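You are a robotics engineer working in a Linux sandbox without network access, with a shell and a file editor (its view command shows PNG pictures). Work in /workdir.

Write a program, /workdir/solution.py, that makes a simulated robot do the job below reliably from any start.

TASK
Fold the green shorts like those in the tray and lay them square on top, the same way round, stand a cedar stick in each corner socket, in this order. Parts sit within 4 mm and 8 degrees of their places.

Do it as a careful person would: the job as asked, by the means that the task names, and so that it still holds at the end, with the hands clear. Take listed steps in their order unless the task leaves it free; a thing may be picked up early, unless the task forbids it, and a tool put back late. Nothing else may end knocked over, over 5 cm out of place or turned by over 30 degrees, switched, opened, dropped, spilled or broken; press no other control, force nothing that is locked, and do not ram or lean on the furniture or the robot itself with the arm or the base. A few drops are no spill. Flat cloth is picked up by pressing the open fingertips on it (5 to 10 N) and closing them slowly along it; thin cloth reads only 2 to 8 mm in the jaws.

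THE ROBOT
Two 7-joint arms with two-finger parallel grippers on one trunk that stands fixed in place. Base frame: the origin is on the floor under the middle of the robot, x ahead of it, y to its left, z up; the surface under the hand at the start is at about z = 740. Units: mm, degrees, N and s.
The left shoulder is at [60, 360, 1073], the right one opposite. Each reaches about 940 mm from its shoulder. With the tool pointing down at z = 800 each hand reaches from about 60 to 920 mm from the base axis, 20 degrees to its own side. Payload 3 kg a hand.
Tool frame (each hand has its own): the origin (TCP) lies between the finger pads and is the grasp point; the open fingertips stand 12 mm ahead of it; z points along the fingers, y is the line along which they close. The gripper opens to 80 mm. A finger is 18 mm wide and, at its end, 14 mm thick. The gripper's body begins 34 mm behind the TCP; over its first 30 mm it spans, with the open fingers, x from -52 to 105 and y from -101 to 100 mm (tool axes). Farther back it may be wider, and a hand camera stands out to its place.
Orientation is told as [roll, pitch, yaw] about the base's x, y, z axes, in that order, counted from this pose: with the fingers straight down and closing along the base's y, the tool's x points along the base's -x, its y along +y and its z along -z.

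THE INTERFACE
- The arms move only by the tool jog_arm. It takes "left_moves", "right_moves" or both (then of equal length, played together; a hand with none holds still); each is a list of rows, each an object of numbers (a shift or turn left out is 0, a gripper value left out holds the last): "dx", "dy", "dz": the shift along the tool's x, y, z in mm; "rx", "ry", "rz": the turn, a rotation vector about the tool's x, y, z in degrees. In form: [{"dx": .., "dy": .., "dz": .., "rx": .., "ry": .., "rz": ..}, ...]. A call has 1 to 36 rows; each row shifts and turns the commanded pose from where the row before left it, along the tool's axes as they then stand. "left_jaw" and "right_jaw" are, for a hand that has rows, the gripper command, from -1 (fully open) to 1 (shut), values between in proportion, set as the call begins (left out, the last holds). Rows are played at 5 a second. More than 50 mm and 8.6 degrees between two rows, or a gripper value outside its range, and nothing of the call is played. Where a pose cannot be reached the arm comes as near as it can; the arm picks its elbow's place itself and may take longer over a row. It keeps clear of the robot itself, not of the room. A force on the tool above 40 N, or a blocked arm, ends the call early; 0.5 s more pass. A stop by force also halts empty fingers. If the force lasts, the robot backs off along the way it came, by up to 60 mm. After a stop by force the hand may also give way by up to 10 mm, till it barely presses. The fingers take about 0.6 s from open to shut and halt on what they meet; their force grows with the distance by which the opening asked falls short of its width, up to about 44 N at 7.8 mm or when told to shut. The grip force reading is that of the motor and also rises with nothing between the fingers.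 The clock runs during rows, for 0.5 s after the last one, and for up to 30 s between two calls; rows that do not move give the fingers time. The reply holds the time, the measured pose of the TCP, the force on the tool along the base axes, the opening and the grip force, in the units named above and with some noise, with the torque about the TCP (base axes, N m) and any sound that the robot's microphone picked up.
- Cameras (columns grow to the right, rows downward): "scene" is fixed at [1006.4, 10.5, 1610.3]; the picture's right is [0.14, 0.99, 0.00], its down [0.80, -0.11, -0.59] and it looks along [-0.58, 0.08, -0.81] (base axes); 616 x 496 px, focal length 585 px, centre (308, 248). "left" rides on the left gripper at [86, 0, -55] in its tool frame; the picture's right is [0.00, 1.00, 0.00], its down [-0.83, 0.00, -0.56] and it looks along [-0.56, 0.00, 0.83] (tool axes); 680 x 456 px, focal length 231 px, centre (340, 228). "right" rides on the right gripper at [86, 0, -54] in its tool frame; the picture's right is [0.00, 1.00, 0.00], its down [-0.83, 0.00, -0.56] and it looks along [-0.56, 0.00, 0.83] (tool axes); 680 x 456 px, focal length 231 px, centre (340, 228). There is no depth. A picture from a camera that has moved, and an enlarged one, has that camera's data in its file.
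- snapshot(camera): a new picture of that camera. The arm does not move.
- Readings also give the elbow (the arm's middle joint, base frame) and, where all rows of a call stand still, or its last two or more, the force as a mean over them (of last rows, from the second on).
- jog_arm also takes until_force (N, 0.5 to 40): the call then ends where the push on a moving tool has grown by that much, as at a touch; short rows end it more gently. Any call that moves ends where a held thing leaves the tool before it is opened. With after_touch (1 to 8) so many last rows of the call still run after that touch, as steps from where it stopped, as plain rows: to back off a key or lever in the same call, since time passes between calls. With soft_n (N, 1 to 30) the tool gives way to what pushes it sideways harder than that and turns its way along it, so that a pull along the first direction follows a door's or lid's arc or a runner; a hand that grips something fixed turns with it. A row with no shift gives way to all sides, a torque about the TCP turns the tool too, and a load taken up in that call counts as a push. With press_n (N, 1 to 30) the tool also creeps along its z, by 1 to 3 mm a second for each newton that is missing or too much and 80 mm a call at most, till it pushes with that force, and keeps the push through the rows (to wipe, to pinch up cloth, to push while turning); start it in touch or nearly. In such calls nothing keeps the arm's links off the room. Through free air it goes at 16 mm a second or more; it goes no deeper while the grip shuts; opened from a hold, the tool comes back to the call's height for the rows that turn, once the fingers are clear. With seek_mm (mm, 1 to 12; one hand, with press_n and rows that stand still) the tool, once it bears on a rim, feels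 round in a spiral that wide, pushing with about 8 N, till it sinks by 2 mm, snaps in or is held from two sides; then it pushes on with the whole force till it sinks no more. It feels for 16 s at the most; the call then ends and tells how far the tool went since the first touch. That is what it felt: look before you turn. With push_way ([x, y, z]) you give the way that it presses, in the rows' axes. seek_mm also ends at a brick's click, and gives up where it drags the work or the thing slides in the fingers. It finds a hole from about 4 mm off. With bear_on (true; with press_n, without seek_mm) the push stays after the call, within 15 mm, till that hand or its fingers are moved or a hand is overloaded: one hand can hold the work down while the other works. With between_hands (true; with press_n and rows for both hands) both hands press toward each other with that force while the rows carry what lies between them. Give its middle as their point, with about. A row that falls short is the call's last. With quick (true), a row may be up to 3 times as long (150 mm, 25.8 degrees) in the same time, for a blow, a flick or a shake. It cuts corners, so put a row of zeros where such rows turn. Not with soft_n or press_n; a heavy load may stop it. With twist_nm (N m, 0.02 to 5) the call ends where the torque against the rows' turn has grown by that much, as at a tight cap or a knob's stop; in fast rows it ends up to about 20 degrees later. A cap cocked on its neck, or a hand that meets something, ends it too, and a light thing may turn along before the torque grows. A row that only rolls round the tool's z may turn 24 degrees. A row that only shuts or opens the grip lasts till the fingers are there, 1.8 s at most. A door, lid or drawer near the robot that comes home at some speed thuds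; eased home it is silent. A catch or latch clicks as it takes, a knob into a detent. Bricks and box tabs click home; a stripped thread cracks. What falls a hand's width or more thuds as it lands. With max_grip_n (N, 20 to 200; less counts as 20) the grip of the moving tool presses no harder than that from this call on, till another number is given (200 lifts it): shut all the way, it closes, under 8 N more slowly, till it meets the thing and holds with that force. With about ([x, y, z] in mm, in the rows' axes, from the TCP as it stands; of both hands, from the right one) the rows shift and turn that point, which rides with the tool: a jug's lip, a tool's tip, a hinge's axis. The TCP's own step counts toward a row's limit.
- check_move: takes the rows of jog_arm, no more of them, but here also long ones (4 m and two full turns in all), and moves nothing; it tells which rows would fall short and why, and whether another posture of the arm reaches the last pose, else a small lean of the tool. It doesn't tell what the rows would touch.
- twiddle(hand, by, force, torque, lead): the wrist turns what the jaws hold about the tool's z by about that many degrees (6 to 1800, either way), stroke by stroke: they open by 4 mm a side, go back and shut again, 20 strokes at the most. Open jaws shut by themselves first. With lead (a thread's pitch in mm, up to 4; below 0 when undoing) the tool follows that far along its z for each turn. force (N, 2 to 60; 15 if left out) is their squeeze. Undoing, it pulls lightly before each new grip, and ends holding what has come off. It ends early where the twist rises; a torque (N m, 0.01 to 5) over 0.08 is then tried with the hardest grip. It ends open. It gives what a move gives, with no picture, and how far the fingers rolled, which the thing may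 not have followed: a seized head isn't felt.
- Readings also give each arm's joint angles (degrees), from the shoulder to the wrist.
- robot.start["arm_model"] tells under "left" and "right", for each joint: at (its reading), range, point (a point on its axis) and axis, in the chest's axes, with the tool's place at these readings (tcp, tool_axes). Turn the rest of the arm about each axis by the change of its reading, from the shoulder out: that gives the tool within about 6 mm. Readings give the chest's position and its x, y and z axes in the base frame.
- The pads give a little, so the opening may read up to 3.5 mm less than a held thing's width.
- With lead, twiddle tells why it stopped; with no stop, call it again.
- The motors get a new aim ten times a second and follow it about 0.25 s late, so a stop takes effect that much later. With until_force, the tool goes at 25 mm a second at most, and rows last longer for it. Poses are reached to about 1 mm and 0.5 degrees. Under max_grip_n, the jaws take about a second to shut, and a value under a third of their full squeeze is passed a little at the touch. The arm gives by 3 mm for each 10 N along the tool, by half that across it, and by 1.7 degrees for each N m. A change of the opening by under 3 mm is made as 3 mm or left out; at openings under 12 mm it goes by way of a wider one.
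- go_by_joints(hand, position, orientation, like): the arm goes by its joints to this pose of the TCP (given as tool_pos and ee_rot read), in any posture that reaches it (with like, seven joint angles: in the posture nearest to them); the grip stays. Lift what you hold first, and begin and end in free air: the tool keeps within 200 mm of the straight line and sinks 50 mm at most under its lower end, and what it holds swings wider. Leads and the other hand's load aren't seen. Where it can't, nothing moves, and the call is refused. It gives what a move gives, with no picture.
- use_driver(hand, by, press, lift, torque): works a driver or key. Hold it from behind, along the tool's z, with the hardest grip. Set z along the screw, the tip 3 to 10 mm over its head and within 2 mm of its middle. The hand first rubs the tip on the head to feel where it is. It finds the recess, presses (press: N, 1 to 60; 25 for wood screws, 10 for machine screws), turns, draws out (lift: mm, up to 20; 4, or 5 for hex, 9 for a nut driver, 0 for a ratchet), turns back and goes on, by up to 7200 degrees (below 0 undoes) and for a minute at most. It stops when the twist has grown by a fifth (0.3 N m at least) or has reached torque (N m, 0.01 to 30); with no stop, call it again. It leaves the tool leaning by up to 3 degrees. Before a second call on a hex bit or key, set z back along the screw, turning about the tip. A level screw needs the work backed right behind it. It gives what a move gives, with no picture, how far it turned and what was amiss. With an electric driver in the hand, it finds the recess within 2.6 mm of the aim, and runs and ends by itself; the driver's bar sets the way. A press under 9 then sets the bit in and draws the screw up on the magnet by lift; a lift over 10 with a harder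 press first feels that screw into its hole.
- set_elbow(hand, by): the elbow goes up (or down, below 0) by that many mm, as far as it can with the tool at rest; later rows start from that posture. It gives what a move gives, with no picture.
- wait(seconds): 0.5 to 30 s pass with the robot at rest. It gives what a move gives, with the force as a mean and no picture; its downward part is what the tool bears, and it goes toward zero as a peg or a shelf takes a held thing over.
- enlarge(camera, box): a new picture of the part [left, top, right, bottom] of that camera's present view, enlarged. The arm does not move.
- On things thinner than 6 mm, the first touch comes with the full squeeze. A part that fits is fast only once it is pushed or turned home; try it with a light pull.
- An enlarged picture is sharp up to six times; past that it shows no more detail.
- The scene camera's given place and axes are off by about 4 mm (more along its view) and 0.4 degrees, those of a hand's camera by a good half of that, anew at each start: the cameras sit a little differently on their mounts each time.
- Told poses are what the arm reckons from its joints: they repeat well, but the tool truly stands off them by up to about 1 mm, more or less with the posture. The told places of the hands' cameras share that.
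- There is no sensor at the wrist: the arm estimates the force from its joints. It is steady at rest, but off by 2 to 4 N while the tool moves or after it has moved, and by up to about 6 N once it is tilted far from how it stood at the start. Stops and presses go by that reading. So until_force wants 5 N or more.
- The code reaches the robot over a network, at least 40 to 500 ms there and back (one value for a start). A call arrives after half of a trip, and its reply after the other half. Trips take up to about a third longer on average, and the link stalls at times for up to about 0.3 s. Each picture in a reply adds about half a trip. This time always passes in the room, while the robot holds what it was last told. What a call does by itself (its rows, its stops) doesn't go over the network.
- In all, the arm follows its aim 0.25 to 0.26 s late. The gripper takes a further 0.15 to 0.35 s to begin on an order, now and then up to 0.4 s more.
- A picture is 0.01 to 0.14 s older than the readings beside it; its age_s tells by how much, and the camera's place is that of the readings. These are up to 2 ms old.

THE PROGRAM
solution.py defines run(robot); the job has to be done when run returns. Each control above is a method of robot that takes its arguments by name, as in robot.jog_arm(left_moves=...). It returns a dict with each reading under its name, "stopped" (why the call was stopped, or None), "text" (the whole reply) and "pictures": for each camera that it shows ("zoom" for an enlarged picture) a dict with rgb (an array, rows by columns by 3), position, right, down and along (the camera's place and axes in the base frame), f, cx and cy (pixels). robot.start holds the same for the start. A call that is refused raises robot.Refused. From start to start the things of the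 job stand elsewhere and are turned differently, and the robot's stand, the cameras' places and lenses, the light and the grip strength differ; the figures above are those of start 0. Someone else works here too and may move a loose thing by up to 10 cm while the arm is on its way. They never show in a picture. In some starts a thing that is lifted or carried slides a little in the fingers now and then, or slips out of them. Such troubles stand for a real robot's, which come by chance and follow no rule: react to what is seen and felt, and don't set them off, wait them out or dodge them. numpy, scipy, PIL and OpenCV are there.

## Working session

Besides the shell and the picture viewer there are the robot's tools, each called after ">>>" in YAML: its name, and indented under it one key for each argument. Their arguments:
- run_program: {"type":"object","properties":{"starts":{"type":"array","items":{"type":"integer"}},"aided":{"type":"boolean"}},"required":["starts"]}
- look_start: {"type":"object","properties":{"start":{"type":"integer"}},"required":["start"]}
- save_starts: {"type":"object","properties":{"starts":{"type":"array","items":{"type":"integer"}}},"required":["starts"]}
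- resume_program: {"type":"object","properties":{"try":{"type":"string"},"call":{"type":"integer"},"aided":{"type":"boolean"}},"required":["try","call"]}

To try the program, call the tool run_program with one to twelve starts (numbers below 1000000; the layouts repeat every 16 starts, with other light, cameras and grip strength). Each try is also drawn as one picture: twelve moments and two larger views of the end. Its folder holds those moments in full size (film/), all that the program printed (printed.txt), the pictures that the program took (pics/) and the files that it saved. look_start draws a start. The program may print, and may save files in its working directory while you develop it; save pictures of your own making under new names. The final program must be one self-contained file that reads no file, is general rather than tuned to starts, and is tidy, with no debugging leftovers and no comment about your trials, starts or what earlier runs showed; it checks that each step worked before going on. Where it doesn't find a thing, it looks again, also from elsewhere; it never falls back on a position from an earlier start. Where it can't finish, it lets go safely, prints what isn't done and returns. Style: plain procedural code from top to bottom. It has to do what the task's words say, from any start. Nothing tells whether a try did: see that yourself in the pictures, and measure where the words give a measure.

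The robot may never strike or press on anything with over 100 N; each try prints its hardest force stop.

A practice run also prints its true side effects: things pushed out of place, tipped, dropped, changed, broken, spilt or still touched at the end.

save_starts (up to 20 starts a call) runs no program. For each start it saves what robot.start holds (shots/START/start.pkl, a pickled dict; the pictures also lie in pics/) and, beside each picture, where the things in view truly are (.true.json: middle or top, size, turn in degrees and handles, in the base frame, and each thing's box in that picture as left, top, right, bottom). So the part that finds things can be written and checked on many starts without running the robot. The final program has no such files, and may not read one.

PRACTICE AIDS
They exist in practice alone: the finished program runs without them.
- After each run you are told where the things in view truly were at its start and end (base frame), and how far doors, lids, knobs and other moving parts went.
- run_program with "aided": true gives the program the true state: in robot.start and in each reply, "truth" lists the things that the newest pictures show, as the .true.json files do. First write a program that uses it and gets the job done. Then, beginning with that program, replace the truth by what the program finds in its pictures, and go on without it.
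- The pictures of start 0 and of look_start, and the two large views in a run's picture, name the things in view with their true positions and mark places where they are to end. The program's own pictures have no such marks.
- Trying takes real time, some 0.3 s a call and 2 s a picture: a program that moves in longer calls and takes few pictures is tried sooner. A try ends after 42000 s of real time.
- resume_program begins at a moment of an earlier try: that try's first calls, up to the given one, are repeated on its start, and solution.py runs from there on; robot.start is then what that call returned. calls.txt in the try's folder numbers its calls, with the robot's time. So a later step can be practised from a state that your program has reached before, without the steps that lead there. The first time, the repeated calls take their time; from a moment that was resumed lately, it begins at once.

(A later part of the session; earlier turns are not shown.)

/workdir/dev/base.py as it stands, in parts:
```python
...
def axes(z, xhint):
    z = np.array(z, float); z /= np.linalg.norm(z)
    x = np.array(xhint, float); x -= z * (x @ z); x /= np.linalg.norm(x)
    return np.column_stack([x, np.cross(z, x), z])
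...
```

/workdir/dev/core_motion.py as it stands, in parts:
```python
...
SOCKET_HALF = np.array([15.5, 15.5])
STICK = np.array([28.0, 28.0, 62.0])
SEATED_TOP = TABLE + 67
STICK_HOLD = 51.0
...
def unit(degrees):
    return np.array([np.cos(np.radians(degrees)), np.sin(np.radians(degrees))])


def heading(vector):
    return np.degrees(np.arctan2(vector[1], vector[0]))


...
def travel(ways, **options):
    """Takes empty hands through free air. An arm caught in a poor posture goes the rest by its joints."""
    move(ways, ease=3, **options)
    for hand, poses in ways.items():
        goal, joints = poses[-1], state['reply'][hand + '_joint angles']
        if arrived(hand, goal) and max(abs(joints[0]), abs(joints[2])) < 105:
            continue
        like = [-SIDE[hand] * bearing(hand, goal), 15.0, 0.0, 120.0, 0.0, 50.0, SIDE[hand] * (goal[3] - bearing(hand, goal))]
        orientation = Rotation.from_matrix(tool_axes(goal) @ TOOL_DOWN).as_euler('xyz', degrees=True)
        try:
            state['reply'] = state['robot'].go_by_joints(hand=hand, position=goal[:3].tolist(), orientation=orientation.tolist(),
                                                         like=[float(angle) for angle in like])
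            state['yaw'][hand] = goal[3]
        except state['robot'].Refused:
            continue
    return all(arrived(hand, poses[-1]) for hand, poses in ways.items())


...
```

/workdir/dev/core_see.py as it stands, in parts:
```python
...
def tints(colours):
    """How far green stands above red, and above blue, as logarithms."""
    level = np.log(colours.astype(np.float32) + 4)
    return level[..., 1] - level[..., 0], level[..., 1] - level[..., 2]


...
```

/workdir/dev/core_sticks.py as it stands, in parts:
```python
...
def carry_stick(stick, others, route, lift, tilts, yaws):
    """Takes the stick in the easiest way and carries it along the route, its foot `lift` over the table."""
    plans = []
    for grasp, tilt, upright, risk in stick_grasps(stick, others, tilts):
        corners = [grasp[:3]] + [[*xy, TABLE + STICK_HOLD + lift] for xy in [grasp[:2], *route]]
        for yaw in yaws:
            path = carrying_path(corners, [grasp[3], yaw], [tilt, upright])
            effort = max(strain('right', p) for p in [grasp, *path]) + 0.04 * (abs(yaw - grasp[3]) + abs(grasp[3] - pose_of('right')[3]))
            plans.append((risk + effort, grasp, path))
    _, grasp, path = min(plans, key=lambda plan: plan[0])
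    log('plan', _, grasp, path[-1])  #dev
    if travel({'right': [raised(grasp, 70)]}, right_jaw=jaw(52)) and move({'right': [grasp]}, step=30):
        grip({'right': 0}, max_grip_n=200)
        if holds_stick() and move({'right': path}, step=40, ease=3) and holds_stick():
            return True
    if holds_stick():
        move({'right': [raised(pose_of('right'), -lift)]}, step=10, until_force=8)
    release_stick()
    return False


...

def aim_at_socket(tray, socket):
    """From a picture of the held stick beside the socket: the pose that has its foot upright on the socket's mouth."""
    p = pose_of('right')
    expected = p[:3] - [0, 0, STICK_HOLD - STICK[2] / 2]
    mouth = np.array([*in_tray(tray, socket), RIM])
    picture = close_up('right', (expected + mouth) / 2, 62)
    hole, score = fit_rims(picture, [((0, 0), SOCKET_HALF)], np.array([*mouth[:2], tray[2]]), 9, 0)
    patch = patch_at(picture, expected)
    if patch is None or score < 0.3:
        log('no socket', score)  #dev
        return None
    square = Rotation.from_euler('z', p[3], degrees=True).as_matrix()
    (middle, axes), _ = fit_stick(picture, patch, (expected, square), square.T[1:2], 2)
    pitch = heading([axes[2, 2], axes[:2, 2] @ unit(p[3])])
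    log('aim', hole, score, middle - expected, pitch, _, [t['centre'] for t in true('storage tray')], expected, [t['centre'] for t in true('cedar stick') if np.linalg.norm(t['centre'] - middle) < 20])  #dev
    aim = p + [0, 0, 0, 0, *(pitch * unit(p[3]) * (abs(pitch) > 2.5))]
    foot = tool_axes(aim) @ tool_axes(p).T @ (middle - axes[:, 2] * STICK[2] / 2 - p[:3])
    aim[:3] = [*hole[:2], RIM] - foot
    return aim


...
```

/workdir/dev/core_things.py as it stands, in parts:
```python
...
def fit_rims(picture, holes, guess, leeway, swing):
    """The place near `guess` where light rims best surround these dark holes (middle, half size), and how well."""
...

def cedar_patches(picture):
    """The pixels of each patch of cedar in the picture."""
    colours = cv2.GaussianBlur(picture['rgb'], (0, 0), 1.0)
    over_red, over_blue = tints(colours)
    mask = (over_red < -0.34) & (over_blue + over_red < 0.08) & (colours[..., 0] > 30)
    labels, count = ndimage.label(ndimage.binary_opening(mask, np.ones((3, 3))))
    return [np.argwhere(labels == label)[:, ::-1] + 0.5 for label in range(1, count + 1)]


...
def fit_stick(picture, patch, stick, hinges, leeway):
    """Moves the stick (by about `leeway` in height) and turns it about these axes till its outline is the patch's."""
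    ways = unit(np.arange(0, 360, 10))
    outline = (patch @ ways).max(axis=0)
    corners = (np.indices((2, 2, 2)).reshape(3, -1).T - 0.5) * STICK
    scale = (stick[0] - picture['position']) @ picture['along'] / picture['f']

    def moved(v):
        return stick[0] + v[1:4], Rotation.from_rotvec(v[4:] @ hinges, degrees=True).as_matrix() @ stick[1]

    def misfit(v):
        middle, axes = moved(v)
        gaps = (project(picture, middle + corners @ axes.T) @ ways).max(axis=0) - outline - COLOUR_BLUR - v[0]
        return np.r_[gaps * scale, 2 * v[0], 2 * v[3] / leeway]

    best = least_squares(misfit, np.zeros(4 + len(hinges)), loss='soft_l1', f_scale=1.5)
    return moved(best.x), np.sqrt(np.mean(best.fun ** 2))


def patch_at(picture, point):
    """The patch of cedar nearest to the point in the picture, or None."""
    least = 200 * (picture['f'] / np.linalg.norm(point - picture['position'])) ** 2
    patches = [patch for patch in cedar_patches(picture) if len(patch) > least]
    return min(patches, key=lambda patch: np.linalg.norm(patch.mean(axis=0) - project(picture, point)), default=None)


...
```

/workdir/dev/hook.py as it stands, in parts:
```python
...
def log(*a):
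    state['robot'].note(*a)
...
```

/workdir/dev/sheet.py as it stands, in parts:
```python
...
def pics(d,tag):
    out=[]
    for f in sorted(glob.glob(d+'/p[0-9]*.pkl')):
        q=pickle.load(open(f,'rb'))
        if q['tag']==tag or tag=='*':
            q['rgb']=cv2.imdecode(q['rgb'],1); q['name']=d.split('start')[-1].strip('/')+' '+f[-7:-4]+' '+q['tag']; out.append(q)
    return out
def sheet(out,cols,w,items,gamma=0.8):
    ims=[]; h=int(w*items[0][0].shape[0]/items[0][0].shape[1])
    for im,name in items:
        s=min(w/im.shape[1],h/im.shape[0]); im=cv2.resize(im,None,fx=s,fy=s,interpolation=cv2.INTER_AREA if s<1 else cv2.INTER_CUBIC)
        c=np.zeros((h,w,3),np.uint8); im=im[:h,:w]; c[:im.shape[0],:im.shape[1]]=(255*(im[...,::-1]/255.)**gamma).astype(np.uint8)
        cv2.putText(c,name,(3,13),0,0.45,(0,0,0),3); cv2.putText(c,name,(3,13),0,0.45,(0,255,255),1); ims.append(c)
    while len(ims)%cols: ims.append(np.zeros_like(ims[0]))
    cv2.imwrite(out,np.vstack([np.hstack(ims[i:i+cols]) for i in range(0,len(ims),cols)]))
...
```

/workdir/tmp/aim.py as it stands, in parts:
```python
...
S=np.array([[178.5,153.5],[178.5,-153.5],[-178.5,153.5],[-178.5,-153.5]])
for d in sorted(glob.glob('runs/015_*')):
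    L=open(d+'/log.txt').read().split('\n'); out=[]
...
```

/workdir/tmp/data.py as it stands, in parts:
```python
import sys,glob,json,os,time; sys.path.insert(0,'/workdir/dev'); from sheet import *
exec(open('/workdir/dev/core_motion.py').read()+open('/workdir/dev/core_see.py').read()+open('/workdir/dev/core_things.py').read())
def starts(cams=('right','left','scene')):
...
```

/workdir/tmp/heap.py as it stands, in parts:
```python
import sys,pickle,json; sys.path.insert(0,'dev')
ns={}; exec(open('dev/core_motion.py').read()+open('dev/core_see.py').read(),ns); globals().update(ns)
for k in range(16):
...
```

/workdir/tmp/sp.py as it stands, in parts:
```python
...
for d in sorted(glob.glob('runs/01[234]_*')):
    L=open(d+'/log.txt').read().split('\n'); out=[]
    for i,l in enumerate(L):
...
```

View /workdir/tmp/a.png

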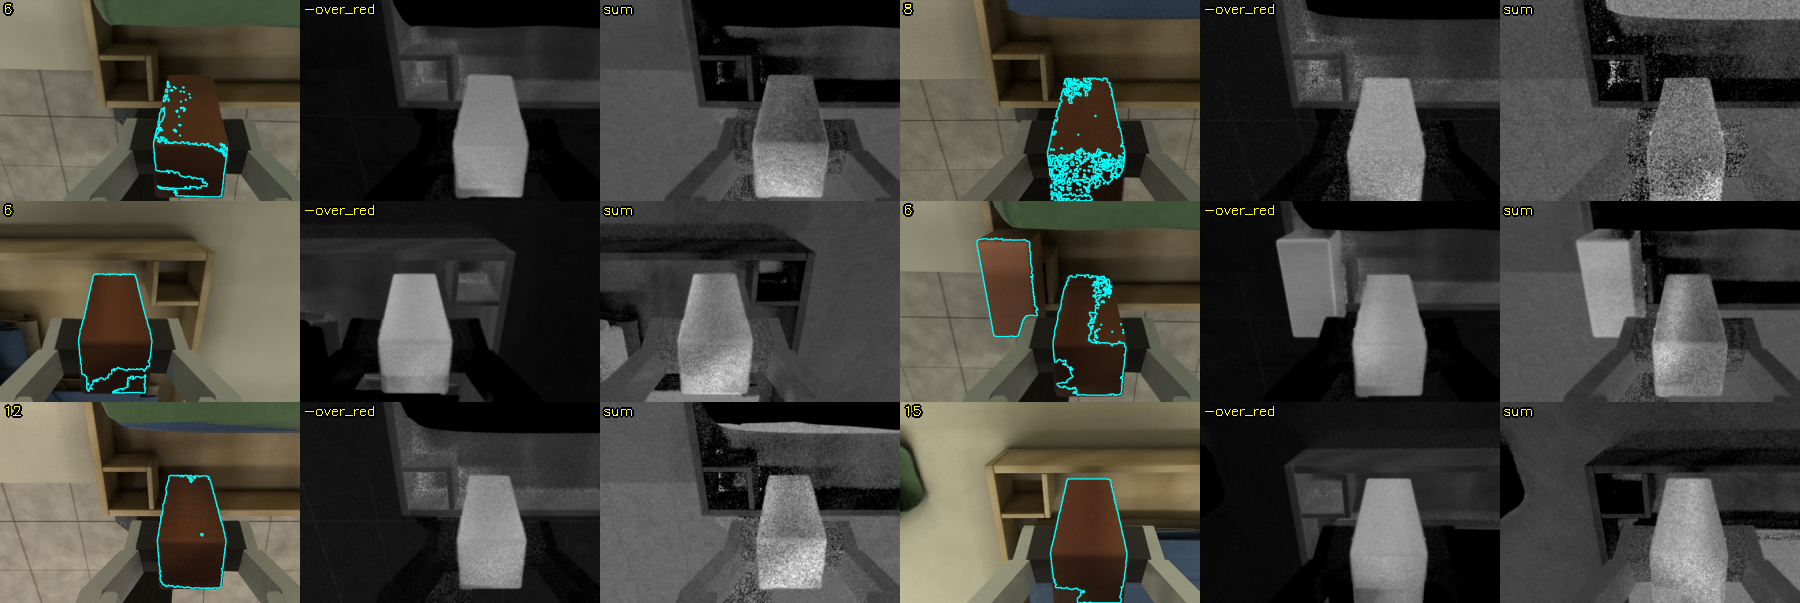

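```bash
cd /workdir
python - <<'EOF'
p='dev/core_things.py'; s=open(p).read()
s=s.replace("""    mask = (over_red < -0.34) & (over_blue + over_red < 0.08) & (colours[..., 0] > 30)
""","""    mask = (over_red < -0.34) & (over_blue + over_red < 0.08) & (colours[..., 0] > 30)
    if shaded:
        mask = ndimage.gaussian_filter(over_red, 2) < -0.44
""").replace('''def cedar_patches(picture):
    """The pixels of each patch of cedar in the picture."""''','''def cedar_patches(picture, shaded=False):
    """The pixels of each patch of cedar in the picture. In the hand's shade it is darker and redder."""''')
s=s.replace("def patch_at(picture, point):","def patch_at(picture, point, shaded=False):").replace("patches = [patch for patch in cedar_patches(picture) if","patches = [patch for patch in cedar_patches(picture, shaded) if")
s=s.replace("    corners = (np.indices((2, 2, 2)).reshape(3, -1).T - 0.5) * STICK\n","").replace("middle + corners @ axes.T","middle + STICK_CORNERS @ axes.T")
open(p,'w').write(s)
p='dev/core_motion.py'; s=open(p).read()
s=s.replace("SEATED_TOP =","STICK_CORNERS = (np.indices((2, 2, 2)).reshape(3, -1).T - 0.5) * STICK\nSEATED_TOP =")
open(p,'w').write(s)
EOF
cat > tmp/aim2.py <<'EOF'
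import sys,re; sys.path.insert(0,'/workdir/tmp'); from data import *
for d in sorted(glob.glob('runs/015_*')):
    out=[]; L=open(d+'/log.txt').read().split('\n')
    for q in pics(d,'aim_at_socket')[:4]:
        p=q['hands']['right']; ex=p[:3]-[0,0,20]; sq=Rotation.from_euler('z',p[3],degrees=True).as_matrix()
        (m,ax),mis=fit_stick(q,patch_at(q,ex,True),(ex,sq),sq.T[1:2],2); pitch=heading([ax[2,2],ax[:2,2]@unit(p[3])])
        (m0,_),mis0=fit_stick(q,patch_at(q,ex,True),(ex,sq),np.zeros((0,3)),20)
        so=p[:2]+[0,46*np.sign(p[1]+235)]; q2=dict(q,position=q['position']-np.array([0,0,m0[2]-ex[2]]))
        hole,sc=fit_rims(q2,[((0,0),SOCKET_HALF)],np.array([*so,p[3]-180]),10,0)
        aim=hole[:2]-(m0-p[:3])[:2]
        n=int(q['name'].split()[1]); i=[i for i,l in enumerate(L) if l.startswith(f'{n} t')][0]; r=[l for l in L[i:i+8] if 'release_stick' in l]
        fin=np.array(eval(re.search(r'R\[\d+\] (\[.*?\])',r[0])[1]))[:2] if r else aim*np.nan
        out.append(f"dz{(m0-ex)[2]:.1f} p{pitch:.0f} m{mis0:.1f} e{(aim-fin).round(1).tolist()}".replace(', ',','))
    print(d[14:],' | '.join(out))
EOF
python tmp/aim2.py; grep -h "<fold_along> {} | R" runs/015_start{12,4,11}/log.txt | sed -E 's/.*R\[/R[/; s/F\[[^]]*\]//' | grep "960\.\|959\." | cut -c1-120; grep -h "# waist" runs/015_start{4,7,6,11,2,12,10,3}/log.txt | tr '\n' ' '; grep -h "# area" runs/015_start{2,4,6,12,7,10,11}/log.txt | tr '\n' ' '
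```

```text
0 dz-6.3 p-4 m1.6 e[-3.1,5.0]
10 dz-3.3 p-1 m1.8 e[1.2,1.3] | dz-4.6 p0 m1.4 e[-0.1,-1.5] | dz-5.0 p-2 m1.6 e[0.4,2.1] | dz-5.7 p-1 m1.7 e[-2.3,-1.1]
11 dz-10.2 p-7 m1.2 e[0.6,3.9] | dz-12.7 p-10 m1.3 e[1.8,-2.8] | dz-5.5 p-1 m2.0 e[-0.1,2.8] | dz-7.8 p-4 m1.1 e[-1.4,-3.0]
12 dz-11.8 p-4 m1.1 e[-0.4,3.2] | dz-12.1 p-3 m1.0 e[-0.4,-2.7] | dz-10.9 p-3 m0.8 e[nan,nan] | dz-10.7 p-2 m1.9 e[nan,nan]
15 dz-13.1 p-10 m1.4 e[-0.8,5.5] | dz-14.8 p-11 m1.8 e[1.7,-1.0] | dz-7.0 p-4 m2.4 e[-0.1,3.2] | dz-18.9 p-14 m1.9 e[2.9,-4.2]
2 dz-8.2 p-2 m1.2 e[-1.1,3.3] | dz-9.2 p-2 m1.2 e[-0.7,-1.3] | dz-7.6 p-2 m1.1 e[-0.8,2.8] | dz-11.2 p-4 m1.1 e[-1.7,3.0]
3 dz-2.1 p-1 m1.3 e[0.4,0.9] | dz-2.7 p0 m1.1 e[0.4,-1.4] | dz-0.5 p2 m1.3 e[1.3,1.2] | dz-5.0 p-3 m1.4 e[0.6,-1.9]
4 dz-6.9 p-2 m1.5 e[1.4,3.0] | dz-5.6 p-1 m1.4 e[0.3,-1.8] | dz-6.3 p-3 m1.2 e[-0.4,8.5] | dz-8.1 p-4 m1.0 e[1.6,-2.9]
6 dz-23.4 p-13 m1.7 e[2.6,-4.2] | dz-10.5 p-3 m1.6 e[-1.5,-5.4] | dz-26.4 p-26 m2.7 e[21.6,8.0] | dz-13.7 p-6 m1.4 e[0.5,2.5]
7 dz-11.5 p-3 m1.6 e[0.2,5.3] | dz-10.3 p-2 m2.0 e[1.1,-0.1] | dz-10.5 p-4 m1.4 e[-0.4,3.7] | dz-17.8 p-7 m1.9 e[3.6,-4.7]
8 dz-3.8 p-1 m1.6 e[0.5,1.6] | dz-3.8 p-0 m1.6 e[2.1,5.4] | dz-2.5 p-3 m0.9 e[11.4,1.0] | dz-4.0 p-1 m1.3 e[0.2,-1.4]
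9 dz-13.4 p-4 m1.4 e[1.5,5.0] | dz-11.8 p-2 m0.9 e[0.4,-2.6] | dz-10.5 p-3 m1.0 e[1.5,4.3] | dz-13.9 p-4 m0.8 e[-2.2,-3.7]
R[22] [699.4, -2.0, 960.9] [-0.3, 0.1, -169.6]  w40.5 q[-11, 61, 66, 74, -54, 78, -137]
R[22] [699.5, 0.7, 959.5] [-0.1, 0.1, -169.7]  w40.0 q[-9, 59, 63, 73, -52, 76, -138]
R[22] [699.5, -1.9, 959.8] [0.2, 0.1, -170.0]  w40.2 q[-3, 51, 49, 75, -39, 71, -142]
# waist 363.0 163084 # waist 16.9 108852 # waist 352.4 149292 # waist 292.0 122740 # waist 280.6 123872 # waist 292.0 122316 # waist 359.5 130548 # waist 317.3 171220 # waist 338.7 173012 # waist 338.7 169168 # waist 206.6 122316 # waist 407.8 78212 # waist 354.2 161704 # waist 297.2 119192 # waist 92.2 108156 # area 201272.0 # area 213320.0 # area 189680.0 # area 199876.0 # area 161648.0 # area 165548.0 # area 175068.0 
```

```bash
cd /workdir; cat > tmp/aim2.py <<'EOF'
import sys,re; sys.path.insert(0,'/workdir/tmp'); import data; from data import *
DZ={10:1.1,11:3.4,12:-2.8,15:3.8,2:-1.1,3:4.9,7:-2.3,9:-3.9,8:3.6,4:0.8,6:-2.8,0:0}
def cp(picture,shaded):
    r,b=tints(cv2.GaussianBlur(picture['rgb'],(0,0),2.0)); mask=(r<-0.38)&(r+b<0.2)
    labels,count=ndimage.label(ndimage.binary_opening(mask,np.ones((15,15)))); return [np.argwhere(labels==l)[:,::-1]+.5 for l in range(1,count+1)]
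data.cedar_patches=cp; data.COLOUR_BLUR=0; items=[]
for d in sorted(glob.glob('runs/015_*')):
    out=[]; L=open(d+'/log.txt').read().split('\n'); dz=DZ[int(d[14:])]
    for q in pics(d,'aim_at_socket')[:4]:
        q['position']=q['position']-np.array([0,0,dz])
        p=q['hands']['right']; ex=p[:3]-[0,0,20]; sq=Rotation.from_euler('z',p[3],degrees=True).as_matrix(); pa=patch_at(q,ex,True)
        (m,ax),mis=fit_stick(q,pa,(ex,sq),sq.T[1:2],4); pitch=heading([ax[2,2],ax[:2,2]@unit(p[3])])
        so=p[:2]+[0,46*np.sign(p[1]+235)]
        hole,sc=fit_rims(q,[((0,0),SOCKET_HALF)],np.array([*so,p[3]-180]),10,0)
        aim=hole[:2]-(m-31*ax[:,2]-p[:3])[:2]
        n=int(q['name'].split()[1]); i=[i for i,l in enumerate(L) if l.startswith(f'{n} t')][0]; r=[l for l in L[i:i+8] if 'release_stick' in l]
        fin=np.array(eval(re.search(r'R\[\d+\] (\[.*?\])',r[0])[1]))[:2] if r else aim*np.nan
        out.append(f"dz{(m-ex)[2]:.1f} p{pitch:.0f} m{mis:.1f} e{(aim-fin).round(1).tolist()}".replace(', ',','))
        if mis>1.3:
            im=q['rgb'].copy(); mm=np.zeros(im.shape[:2],np.uint8); ij=pa.astype(int); mm[ij[:,1],ij[:,0]]=1; cv2.drawContours(im,cv2.findContours(mm,0,2)[0],-1,(0,255,255),2); items.append((im,q['name']))
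    print(d[14:],' | '.join(out))
if items: sheet('tmp/a.png',6,300,items[:12])
EOF
python tmp/aim2.py
```

```text
0 dz-5.2 p-3 m1.5 e[0.5,2.7]
10 dz-4.5 p1 m1.4 e[3.4,-0.3] | dz-5.6 p2 m1.0 e[2.4,0.5] | dz-5.7 p-1 m1.4 e[3.8,-0.1] | dz-5.6 p1 m1.3 e[0.7,0.9]
11 dz-6.9 p1 m1.1 e[5.2,0.2] | dz-9.1 p1 m1.6 e[5.7,0.9] | dz-6.1 p-1 m1.2 e[3.9,-0.4] | dz-8.1 p-1 m1.1 e[3.7,0.8]
12 dz-7.4 p-2 m1.3 e[4.2,0.4] | dz-7.2 p0 m0.9 e[4.1,0.8] | dz-7.1 p-1 m0.9 e[nan,nan] | dz-6.9 p4 m1.0 e[nan,nan]
15 dz-9.1 p-1 m1.8 e[5.0,-1.4] | dz-9.5 p-4 m1.4 e[6.0,2.5] | dz-6.4 p-1 m1.1 e[3.9,-0.8] | dz-8.4 p-4 m1.3 e[7.2,1.9]
2 dz-6.8 p-1 m1.1 e[3.0,0.6] | dz-7.6 p0 m1.1 e[3.7,1.4] | dz-4.9 p-1 m0.7 e[2.3,0.3] | dz-7.9 p-1 m1.0 e[2.6,5.9]
3 dz-6.6 p-0 m1.1 e[3.7,-1.5] | dz-7.0 p0 m0.8 e[4.2,1.5] | dz-5.5 p0 m1.1 e[4.5,-0.9] | dz-7.0 p-1 m1.1 e[4.9,1.5]
4 dz-7.5 p-1 m1.5 e[5.4,0.2] | dz-6.0 p1 m1.0 e[3.6,0.5] | dz-6.0 p-1 m1.1 e[3.0,5.9] | dz-6.8 p-2 m1.1 e[6.0,0.2]
6 dz-4.2 p0 m1.5 e[4.4,-7.6] | dz-5.9 p-0 m1.5 e[2.0,-2.3] | dz-3.1 p-1 m1.0 e[-0.9,1.9] | dz-3.7 p-1 m1.1 e[5.3,1.4]
7 dz-7.1 p-1 m1.5 e[4.7,2.4] | dz-6.5 p1 m1.0 e[4.6,2.4] | dz-5.9 p-2 m1.0 e[3.5,0.5] | dz-8.6 p-1 m1.4 e[7.4,-0.7]
8 dz-5.9 p-1 m1.5 e[3.8,-0.1] | dz-7.6 p-0 m1.6 e[6.2,8.0] | dz-5.6 p-2 m0.9 e[15.0,-1.5] | dz-6.9 p1 m1.3 e[4.0,1.1]
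9 dz-5.9 p-2 m1.3 e[5.7,2.1] | dz-6.7 p0 m0.8 e[4.0,0.3] | dz-5.6 p-2 m1.1 e[5.0,2.3] | dz-8.4 p1 m1.1 e[2.9,-0.0]
```

```bash
cd /workdir; python - <<'EOF'
s=open('tmp/aim2.py').read()
s=s.replace("data.cedar_patches=cp;","""src=open('/workdir/dev/core_things.py').read(); a=src.index('def fit_stick'); exec(src[a:src.index('def patch_at')].replace('2 * v[0]',sys.argv[1]+' * v[0]').replace('return moved(best.x), np.sqrt(np.mean(best.fun ** 2))','return moved(best.x), best.x[0]'),data.__dict__); fit_stick=data.fit_stick
data.cedar_patches=cp;""").replace("COLOUR_BLUR=0","COLOUR_BLUR=2.5").replace("sq.T[1:2],4)","sq.T[1:2],float(sys.argv[2]))").replace("if mis>1.3","if mis>4").replace("-0.38","-float(sys.argv[3])")
open('tmp/aim3.py','w').write(s)
EOF
python tmp/aim3.py 0.3 1.5 0.42
```

```text
0 dz-0.6 p-3 m4.8 e[-4.1,2.7]
10 dz-0.6 p-0 m4.5 e[-0.4,-0.3] | dz-0.8 p1 m6.0 e[-2.3,0.5] | dz-0.7 p-2 m5.8 e[-0.8,-0.2] | dz-0.9 p-1 m6.3 e[-3.9,0.8]
11 dz-1.6 p-7 m9.5 e[-0.6,-0.3] | dz-1.0 p-10 m11.7 e[-2.0,0.7] | dz-1.1 p-2 m9.3 e[-2.1,-0.5] | dz-1.2 p-4 m9.8 e[-3.0,0.8]
12 dz-0.9 p-3 m9.2 e[-2.5,0.1] | dz-0.8 p-4 m8.0 e[-1.9,0.8] | dz-0.7 p-3 m9.5 e[nan,nan] | dz-0.9 p-5 m9.1 e[nan,nan]
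15 dz-1.3 p-10 m11.3 e[-2.5,-2.1] | dz-1.3 p-10 m12.1 e[-2.0,2.7] | dz-1.3 p-5 m9.4 e[-1.8,-0.7] | dz-1.1 p-13 m14.3 e[-1.2,1.9]
2 dz-0.7 p-2 m6.5 e[-2.4,0.7] | dz-0.8 p-2 m7.7 e[-2.4,1.3] | dz-0.7 p-1 m6.5 e[-2.4,0.8] | dz-0.9 p-3 m8.8 e[-3.7,6.1]
3 dz-0.8 p-1 m7.8 e[-1.9,-1.5] | dz-1.0 p-1 m8.7 e[-2.0,1.1] | dz-0.8 p-0 m6.3 e[-0.2,-1.0] | dz-1.2 p-2 m9.1 e[-1.3,1.4]
4 dz-0.8 p-2 m7.3 e[-0.6,0.2] | dz-0.7 p-1 m6.5 e[-1.6,0.5] | dz-0.7 p-2 m6.6 e[-1.9,5.9] | dz-0.9 p-4 m7.2 e[0.6,0.0]
6 dz-1.0 p-12 m9.8 e[-0.5,-8.5] | dz-0.9 p-3 m5.9 e[-2.8,-2.7] | dz-0.3 p-27 m1.6 e[18.8,2.3] | dz-0.6 p-9 m6.6 e[2.9,0.3]
7 dz-1.1 p-4 m9.2 e[-1.5,1.9] | dz-0.8 p-2 m8.0 e[-1.1,2.5] | dz-0.7 p-2 m7.4 e[-1.9,0.6] | dz-0.7 p-10 m12.2 e[1.3,-0.9]
8 dz-1.2 p-10 m9.8 e[-1.8,-0.8] | dz-1.3 p-3 m9.1 e[-0.3,7.7] | dz-0.8 p-3 m6.5 e[10.1,-1.1] | dz-1.3 p-1 m8.5 e[-1.8,1.0]
9 dz-0.7 p-4 m7.0 e[0.5,1.7] | dz-0.7 p-1 m7.1 e[-1.5,0.1] | dz-0.7 p-3 m6.5 e[-0.0,1.7] | dz-0.8 p-4 m7.6 e[-3.0,-0.5]
```

```bash
cd /workdir && wc -l dev/*.py && cat dev/core_motion.py
```

```text
   115 dev/base.py
    10 dev/build.py
   312 dev/core_cloth.py
   257 dev/core_motion.py
    61 dev/core_see.py
   245 dev/core_sticks.py
   129 dev/core_things.py
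    14 dev/e1.py
   142 dev/e10.py
   164 dev/e11.py
    19 dev/e2.py
    42 dev/e3.py
    76 dev/e4.py
    91 dev/e5.py
   121 dev/e6.py
    91 dev/e7.py
    16 dev/e8.py
   108 dev/e9.py
    45 dev/fake.py
     9 dev/ft.py
    55 dev/hook.py
    48 dev/kin.py
    11 dev/lg.py
    12 dev/mont.py
   223 dev/old_motion.py
    20 dev/packs.py
    16 dev/plans.py
     8 dev/qs.py
    28 dev/sheet.py
  2488 total
import numpy as np
import cv2
from scipy import ndimage
from scipy.optimize import least_squares, minimize
from scipy.spatial.transform import Rotation

HANDS = ('left', 'right')
SIDE = {'left': 1.0, 'right': -1.0}
SHOULDER = {'left': np.array([60.0, 360.0, 1073.0]), 'right': np.array([60.0, -360.0, 1073.0])}
TOOL_DOWN = np.diag([-1.0, 1.0, -1.0])
CAMERA_AT = np.array([85.5, 0.0, -54.5])
CAMERA_AXES = np.array([[0.0, 1.0, 0.0], [-0.8269, 0.0, -0.5624], [-0.5624, 0.0, 0.8269]]).T
COLOUR_BLUR = 2.5
CELL = 2.0
TABLE = 740.0
EASY_REACH = (285.0, 695.0)

RIM = TABLE + 36
PILE_TOP = TABLE + 38
TRAY_HALF = np.array([200.0, 175.0])
WALL = 6.0
SOCKETS = np.array([[178.5, 153.5], [178.5, -153.5], [-178.5, 153.5], [-178.5, -153.5]])
SOCKET_HALF = np.array([15.5, 15.5])
STICK = np.array([28.0, 28.0, 62.0])
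STICK_CORNERS = (np.indices((2, 2, 2)).reshape(3, -1).T - 0.5) * STICK
SEATED_TOP = TABLE + 67
STICK_HOLD = 51.0

WORK_PLACE = np.array([650.0, -235.0, 0.0])
CLOTH_LINE = 285.0
FOLD_DEPTH = 265.0
LOOKOUTS = np.array([[530.0, -110.0], [480.0, 120.0], [600.0, -380.0]])
REST = {'left': np.array([600.0, 520.0, 1000.0, 0, 0, 0]), 'right': np.array([610.0, -320.0, 1000.0, 60, 0, 0])}

state = {}


# ---------------------------------------------------------------- motion
# A pose is (x, y, z, yaw, lean_x, lean_y): the tool points down, is turned by
# yaw, and its fingers are then leant toward (lean_x, lean_y), all in degrees.

def need(condition, trouble):
    if not condition:
        raise RuntimeError(trouble)


def unit(degrees):
    return np.array([np.cos(np.radians(degrees)), np.sin(np.radians(degrees))])


def heading(vector):
    return np.degrees(np.arctan2(vector[1], vector[0]))


def wrap(angle, period=360.0):
    return (angle + period / 2) % period - period / 2


def pose(xy, z, yaw, lean=(0.0, 0.0)):
    return np.array([xy[0], xy[1], z, yaw, lean[0], lean[1]], float)


def tilted(point, yaw, tilt):
    """A pose leant about the jaws' closing line, so that the hand's camera rises."""
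    return pose(point, point[2], yaw, -tilt * unit(yaw))


def raised(p, dz):
    return p + [0, 0, dz, 0, 0, 0]


def tool_axes(p):
    lean = Rotation.from_rotvec([p[5], -p[4], 0.0], degrees=True)
    return (lean * Rotation.from_euler('z', p[3], degrees=True)).as_matrix() @ TOOL_DOWN


def pose_of(hand):
    reply = state['reply']
    turn = Rotation.from_euler('xyz', reply[hand + '_ee_rot'], degrees=True)
    fingers = turn.apply([0.0, 0.0, -1.0])
    lean = np.degrees(np.arccos(np.clip(-fingers[2], -1, 1))) * unit(heading(fingers))
    upright = Rotation.from_rotvec([-lean[1], lean[0], 0.0], degrees=True) * turn
    yaw = heading(upright.apply([1.0, 0.0, 0.0]))
    last = state['yaw'][hand]
    return np.array([*reply[hand + '_tool_pos'], last + wrap(yaw - last), *lean])


def opening(hand):
    return state['reply'][hand + '_grip_width']


def jaw(width):
    return float(np.clip(1 - width / 40.0, -1, 1))


def jog(**arguments):
    state['reply'] = state['robot'].jog_arm(**arguments)
    return state['reply']


def step_between(a, b):
    axes = tool_axes(a)
    return axes.T @ (b[:3] - a[:3]), Rotation.from_matrix(axes.T @ tool_axes(b)).as_rotvec(degrees=True)


def move(ways, step=48.0, ease=2, rest=0, **options):
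    """Takes each hand in `ways` through its poses, leg by leg together. True unless a stop ended it."""
    most = max(len(poses) for poses in ways.values())
    ways = {hand: np.array([pose_of(hand), *poses, *[poses[-1]] * (most - len(poses))]) for hand, poses in ways.items()}
    cost = 1e-6
    for way in ways.values():
        legs = np.diff(way, axis=0)
        turn = np.hypot(legs[:, 3], np.linalg.norm(legs[:, 4:], axis=1))
        cost = np.maximum(cost, np.maximum(np.linalg.norm(legs[:, :3], axis=1) / step, turn / 8.0))
    marks = np.r_[0.0, np.cumsum(cost)]
    count = int(np.ceil(marks[-1]))
    while True:
        speed = np.convolve(np.ones(count), np.ones(ease))
        along = np.r_[0.0, np.cumsum(speed) / speed.sum(), np.ones(rest)] * marks[-1]
        paths = {hand: np.column_stack([np.interp(along, marks, column) for column in way.T]) for hand, way in ways.items()}
        steps = {hand: [step_between(a, b) for a, b in zip(path, path[1:])] for hand, path in paths.items()}
        if all(np.linalg.norm(turn) < 8.5 for rows in steps.values() for _, turn in rows):
            break
        count += 1
    for first in range(0, len(along) - 1, 36):
        moves = {hand + '_moves': [dict(zip(('dx', 'dy', 'dz', 'rx', 'ry', 'rz'), map(float, [*shift, *turn])))
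                                   for shift, turn in rows[first:first + 36]] for hand, rows in steps.items()}
        reply = jog(**moves, **options)
        for hand, path in paths.items():
            state['yaw'][hand] = path[min(first + 36, len(path) - 1), 3]
        if reply['stopped']:
            return False
    return True


def move_both(*pairs, **options):
    return move({hand: [pair[hand] for pair in pairs] for hand in HANDS}, **options)


def grip(widths, rows=1, **options):
    for hand, width in widths.items():
        options[hand + '_moves'] = [{'dz': 0.0}] * rows
        options[hand + '_jaw'] = jaw(width)
    return jog(**options)


def stretch(hand, p):
    """How far the wrist is from the shoulder in this pose."""
    fingers = tool_axes(p)[:, 2]
    out = p[:3] - 207 * fingers - SHOULDER[hand]
    return np.hypot(out @ fingers, np.linalg.norm(np.cross(out, fingers)) - 88)


def bearing(hand, xy):
    return heading(np.asarray(xy[:2]) - SHOULDER[hand][:2])


def strain(hand, p):
    """By how much the pose lies outside the arm's easy reach or the wrist's range."""
    turn = SIDE[hand] * (bearing(hand, p) - p[3])
    return max(stretch(hand, p) - EASY_REACH[1], EASY_REACH[0] - stretch(hand, p), 3 * (turn - 190), -3 * (105 + turn), 0.0)


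def reaching(hand, p, most=45.0, way=None):
    """The pose, leant along `way` (else the line from the shoulder) as little as brings it within easy reach."""
    way = unit(bearing(hand, p)) if way is None else way
    angles = sorted(np.arange(-most, most + 1, 2.0), key=abs)
    leant = [p + [0, 0, 0, 0, *(angle * way)] for angle in angles]
    return min(leant, key=lambda q: max(stretch(hand, q) - EASY_REACH[1], EASY_REACH[0] - stretch(hand, q), 0.0))


def arrived(hand, p):
    shift, turn = step_between(pose_of(hand), p)
    return np.linalg.norm(shift) < 12 and np.linalg.norm(turn) < 6


def travel(ways, **options):
    """Takes empty hands through free air. An arm caught in a poor posture goes the rest by its joints."""
    move(ways, ease=3, **options)
    for hand, poses in ways.items():
        goal, joints = poses[-1], state['reply'][hand + '_joint angles']
        if arrived(hand, goal) and max(abs(joints[0]), abs(joints[2])) < 105:
            continue
        like = [-SIDE[hand] * bearing(hand, goal), 15.0, 0.0, 120.0, 0.0, 50.0, SIDE[hand] * (goal[3] - bearing(hand, goal))]
        orientation = Rotation.from_matrix(tool_axes(goal) @ TOOL_DOWN).as_euler('xyz', degrees=True)
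        try:
            state['reply'] = state['robot'].go_by_joints(hand=hand, position=goal[:3].tolist(), orientation=orientation.tolist(),
                                                         like=[float(angle) for angle in like])
            state['yaw'][hand] = goal[3]
        except state['robot'].Refused:
            continue
    return all(arrived(hand, poses[-1]) for hand, poses in ways.items())


def clear_of_things(hand):
    p = pose_of(hand)
    return reaching(hand, raised(p, max(0, TABLE + 140 - p[2])), 30)


def to_rest(hand):
    return {hand: [clear_of_things(hand), REST[hand]]}


def viewpoint(hand, xy, height, yaw=None):
    """A pose from which the hand's camera looks down at the place, as steeply as the arm's reach allows."""
    way = unit(bearing(hand, xy))
    yaw = heading(way) if yaw is None else yaw
    for slant in range(0, 62, 2):
        p = pose(xy - height * np.tan(np.radians(slant)) * way, TABLE + height, yaw, slant * way - 22 * unit(yaw))
        p[:3] -= tool_axes(p) @ CAMERA_AT
        if stretch(hand, p) < EASY_REACH[1]:
            break
    return p


def look_from_above(hand, xy, height, yaw=None, meanwhile=None):
    travel({hand: [clear_of_things(hand), viewpoint(hand, np.asarray(xy), height, yaw)], **(meanwhile or {})})


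# ---------------------------------------------------------------- pictures

def project(picture, points):
    offset = np.asarray(points, float) - picture['position']
    depth = offset @ picture['along']
    return np.stack([picture['cx'] + picture['f'] * (offset @ picture['right']) / depth,
                     picture['cy'] + picture['f'] * (offset @ picture['down']) / depth], axis=-1)


def rays(picture, pixels):
    pixels = np.asarray(pixels, float)
    return (picture['along'] + (pixels[..., :1] - picture['cx']) / picture['f'] * picture['right']
            + (pixels[..., 1:] - picture['cy']) / picture['f'] * picture['down'])


def on_level(picture, pixels, z):
    ray = rays(picture, pixels)
    return picture['position'] + ray * (z - picture['position'][2]) / ray[..., 2:]


def view(hand, xy, height, meanwhile=None):
    look_from_above(hand, xy, height, meanwhile=meanwhile)
    return state['robot'].snapshot(camera=hand)['pictures'][hand]


def close_up(hand, point, radius):
    """An enlarged picture that shows `radius` mm above and below the point."""
    p = pose_of(hand)
    axes = tool_axes(p)
    x, y, depth = (axes @ CAMERA_AXES).T @ (np.asarray(point, float) - p[:3] - axes @ CAMERA_AT)
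    wide = state['robot'].start['pictures'][hand]
    height, width = wide['rgb'].shape[:2]
    half = np.clip(wide['f'] * radius / depth, height / 12, height / 2 - 1)
    column = np.clip(wide['cx'] + wide['f'] * x / depth, half, width - half)
    row = np.clip(wide['cy'] + wide['f'] * y / depth, half, height - half)
    box = [int(column - half), int(row - half), int(column + half), int(row + half)]
    return state['robot'].enlarge(camera=hand, box=box)['pictures']['zoom']
```

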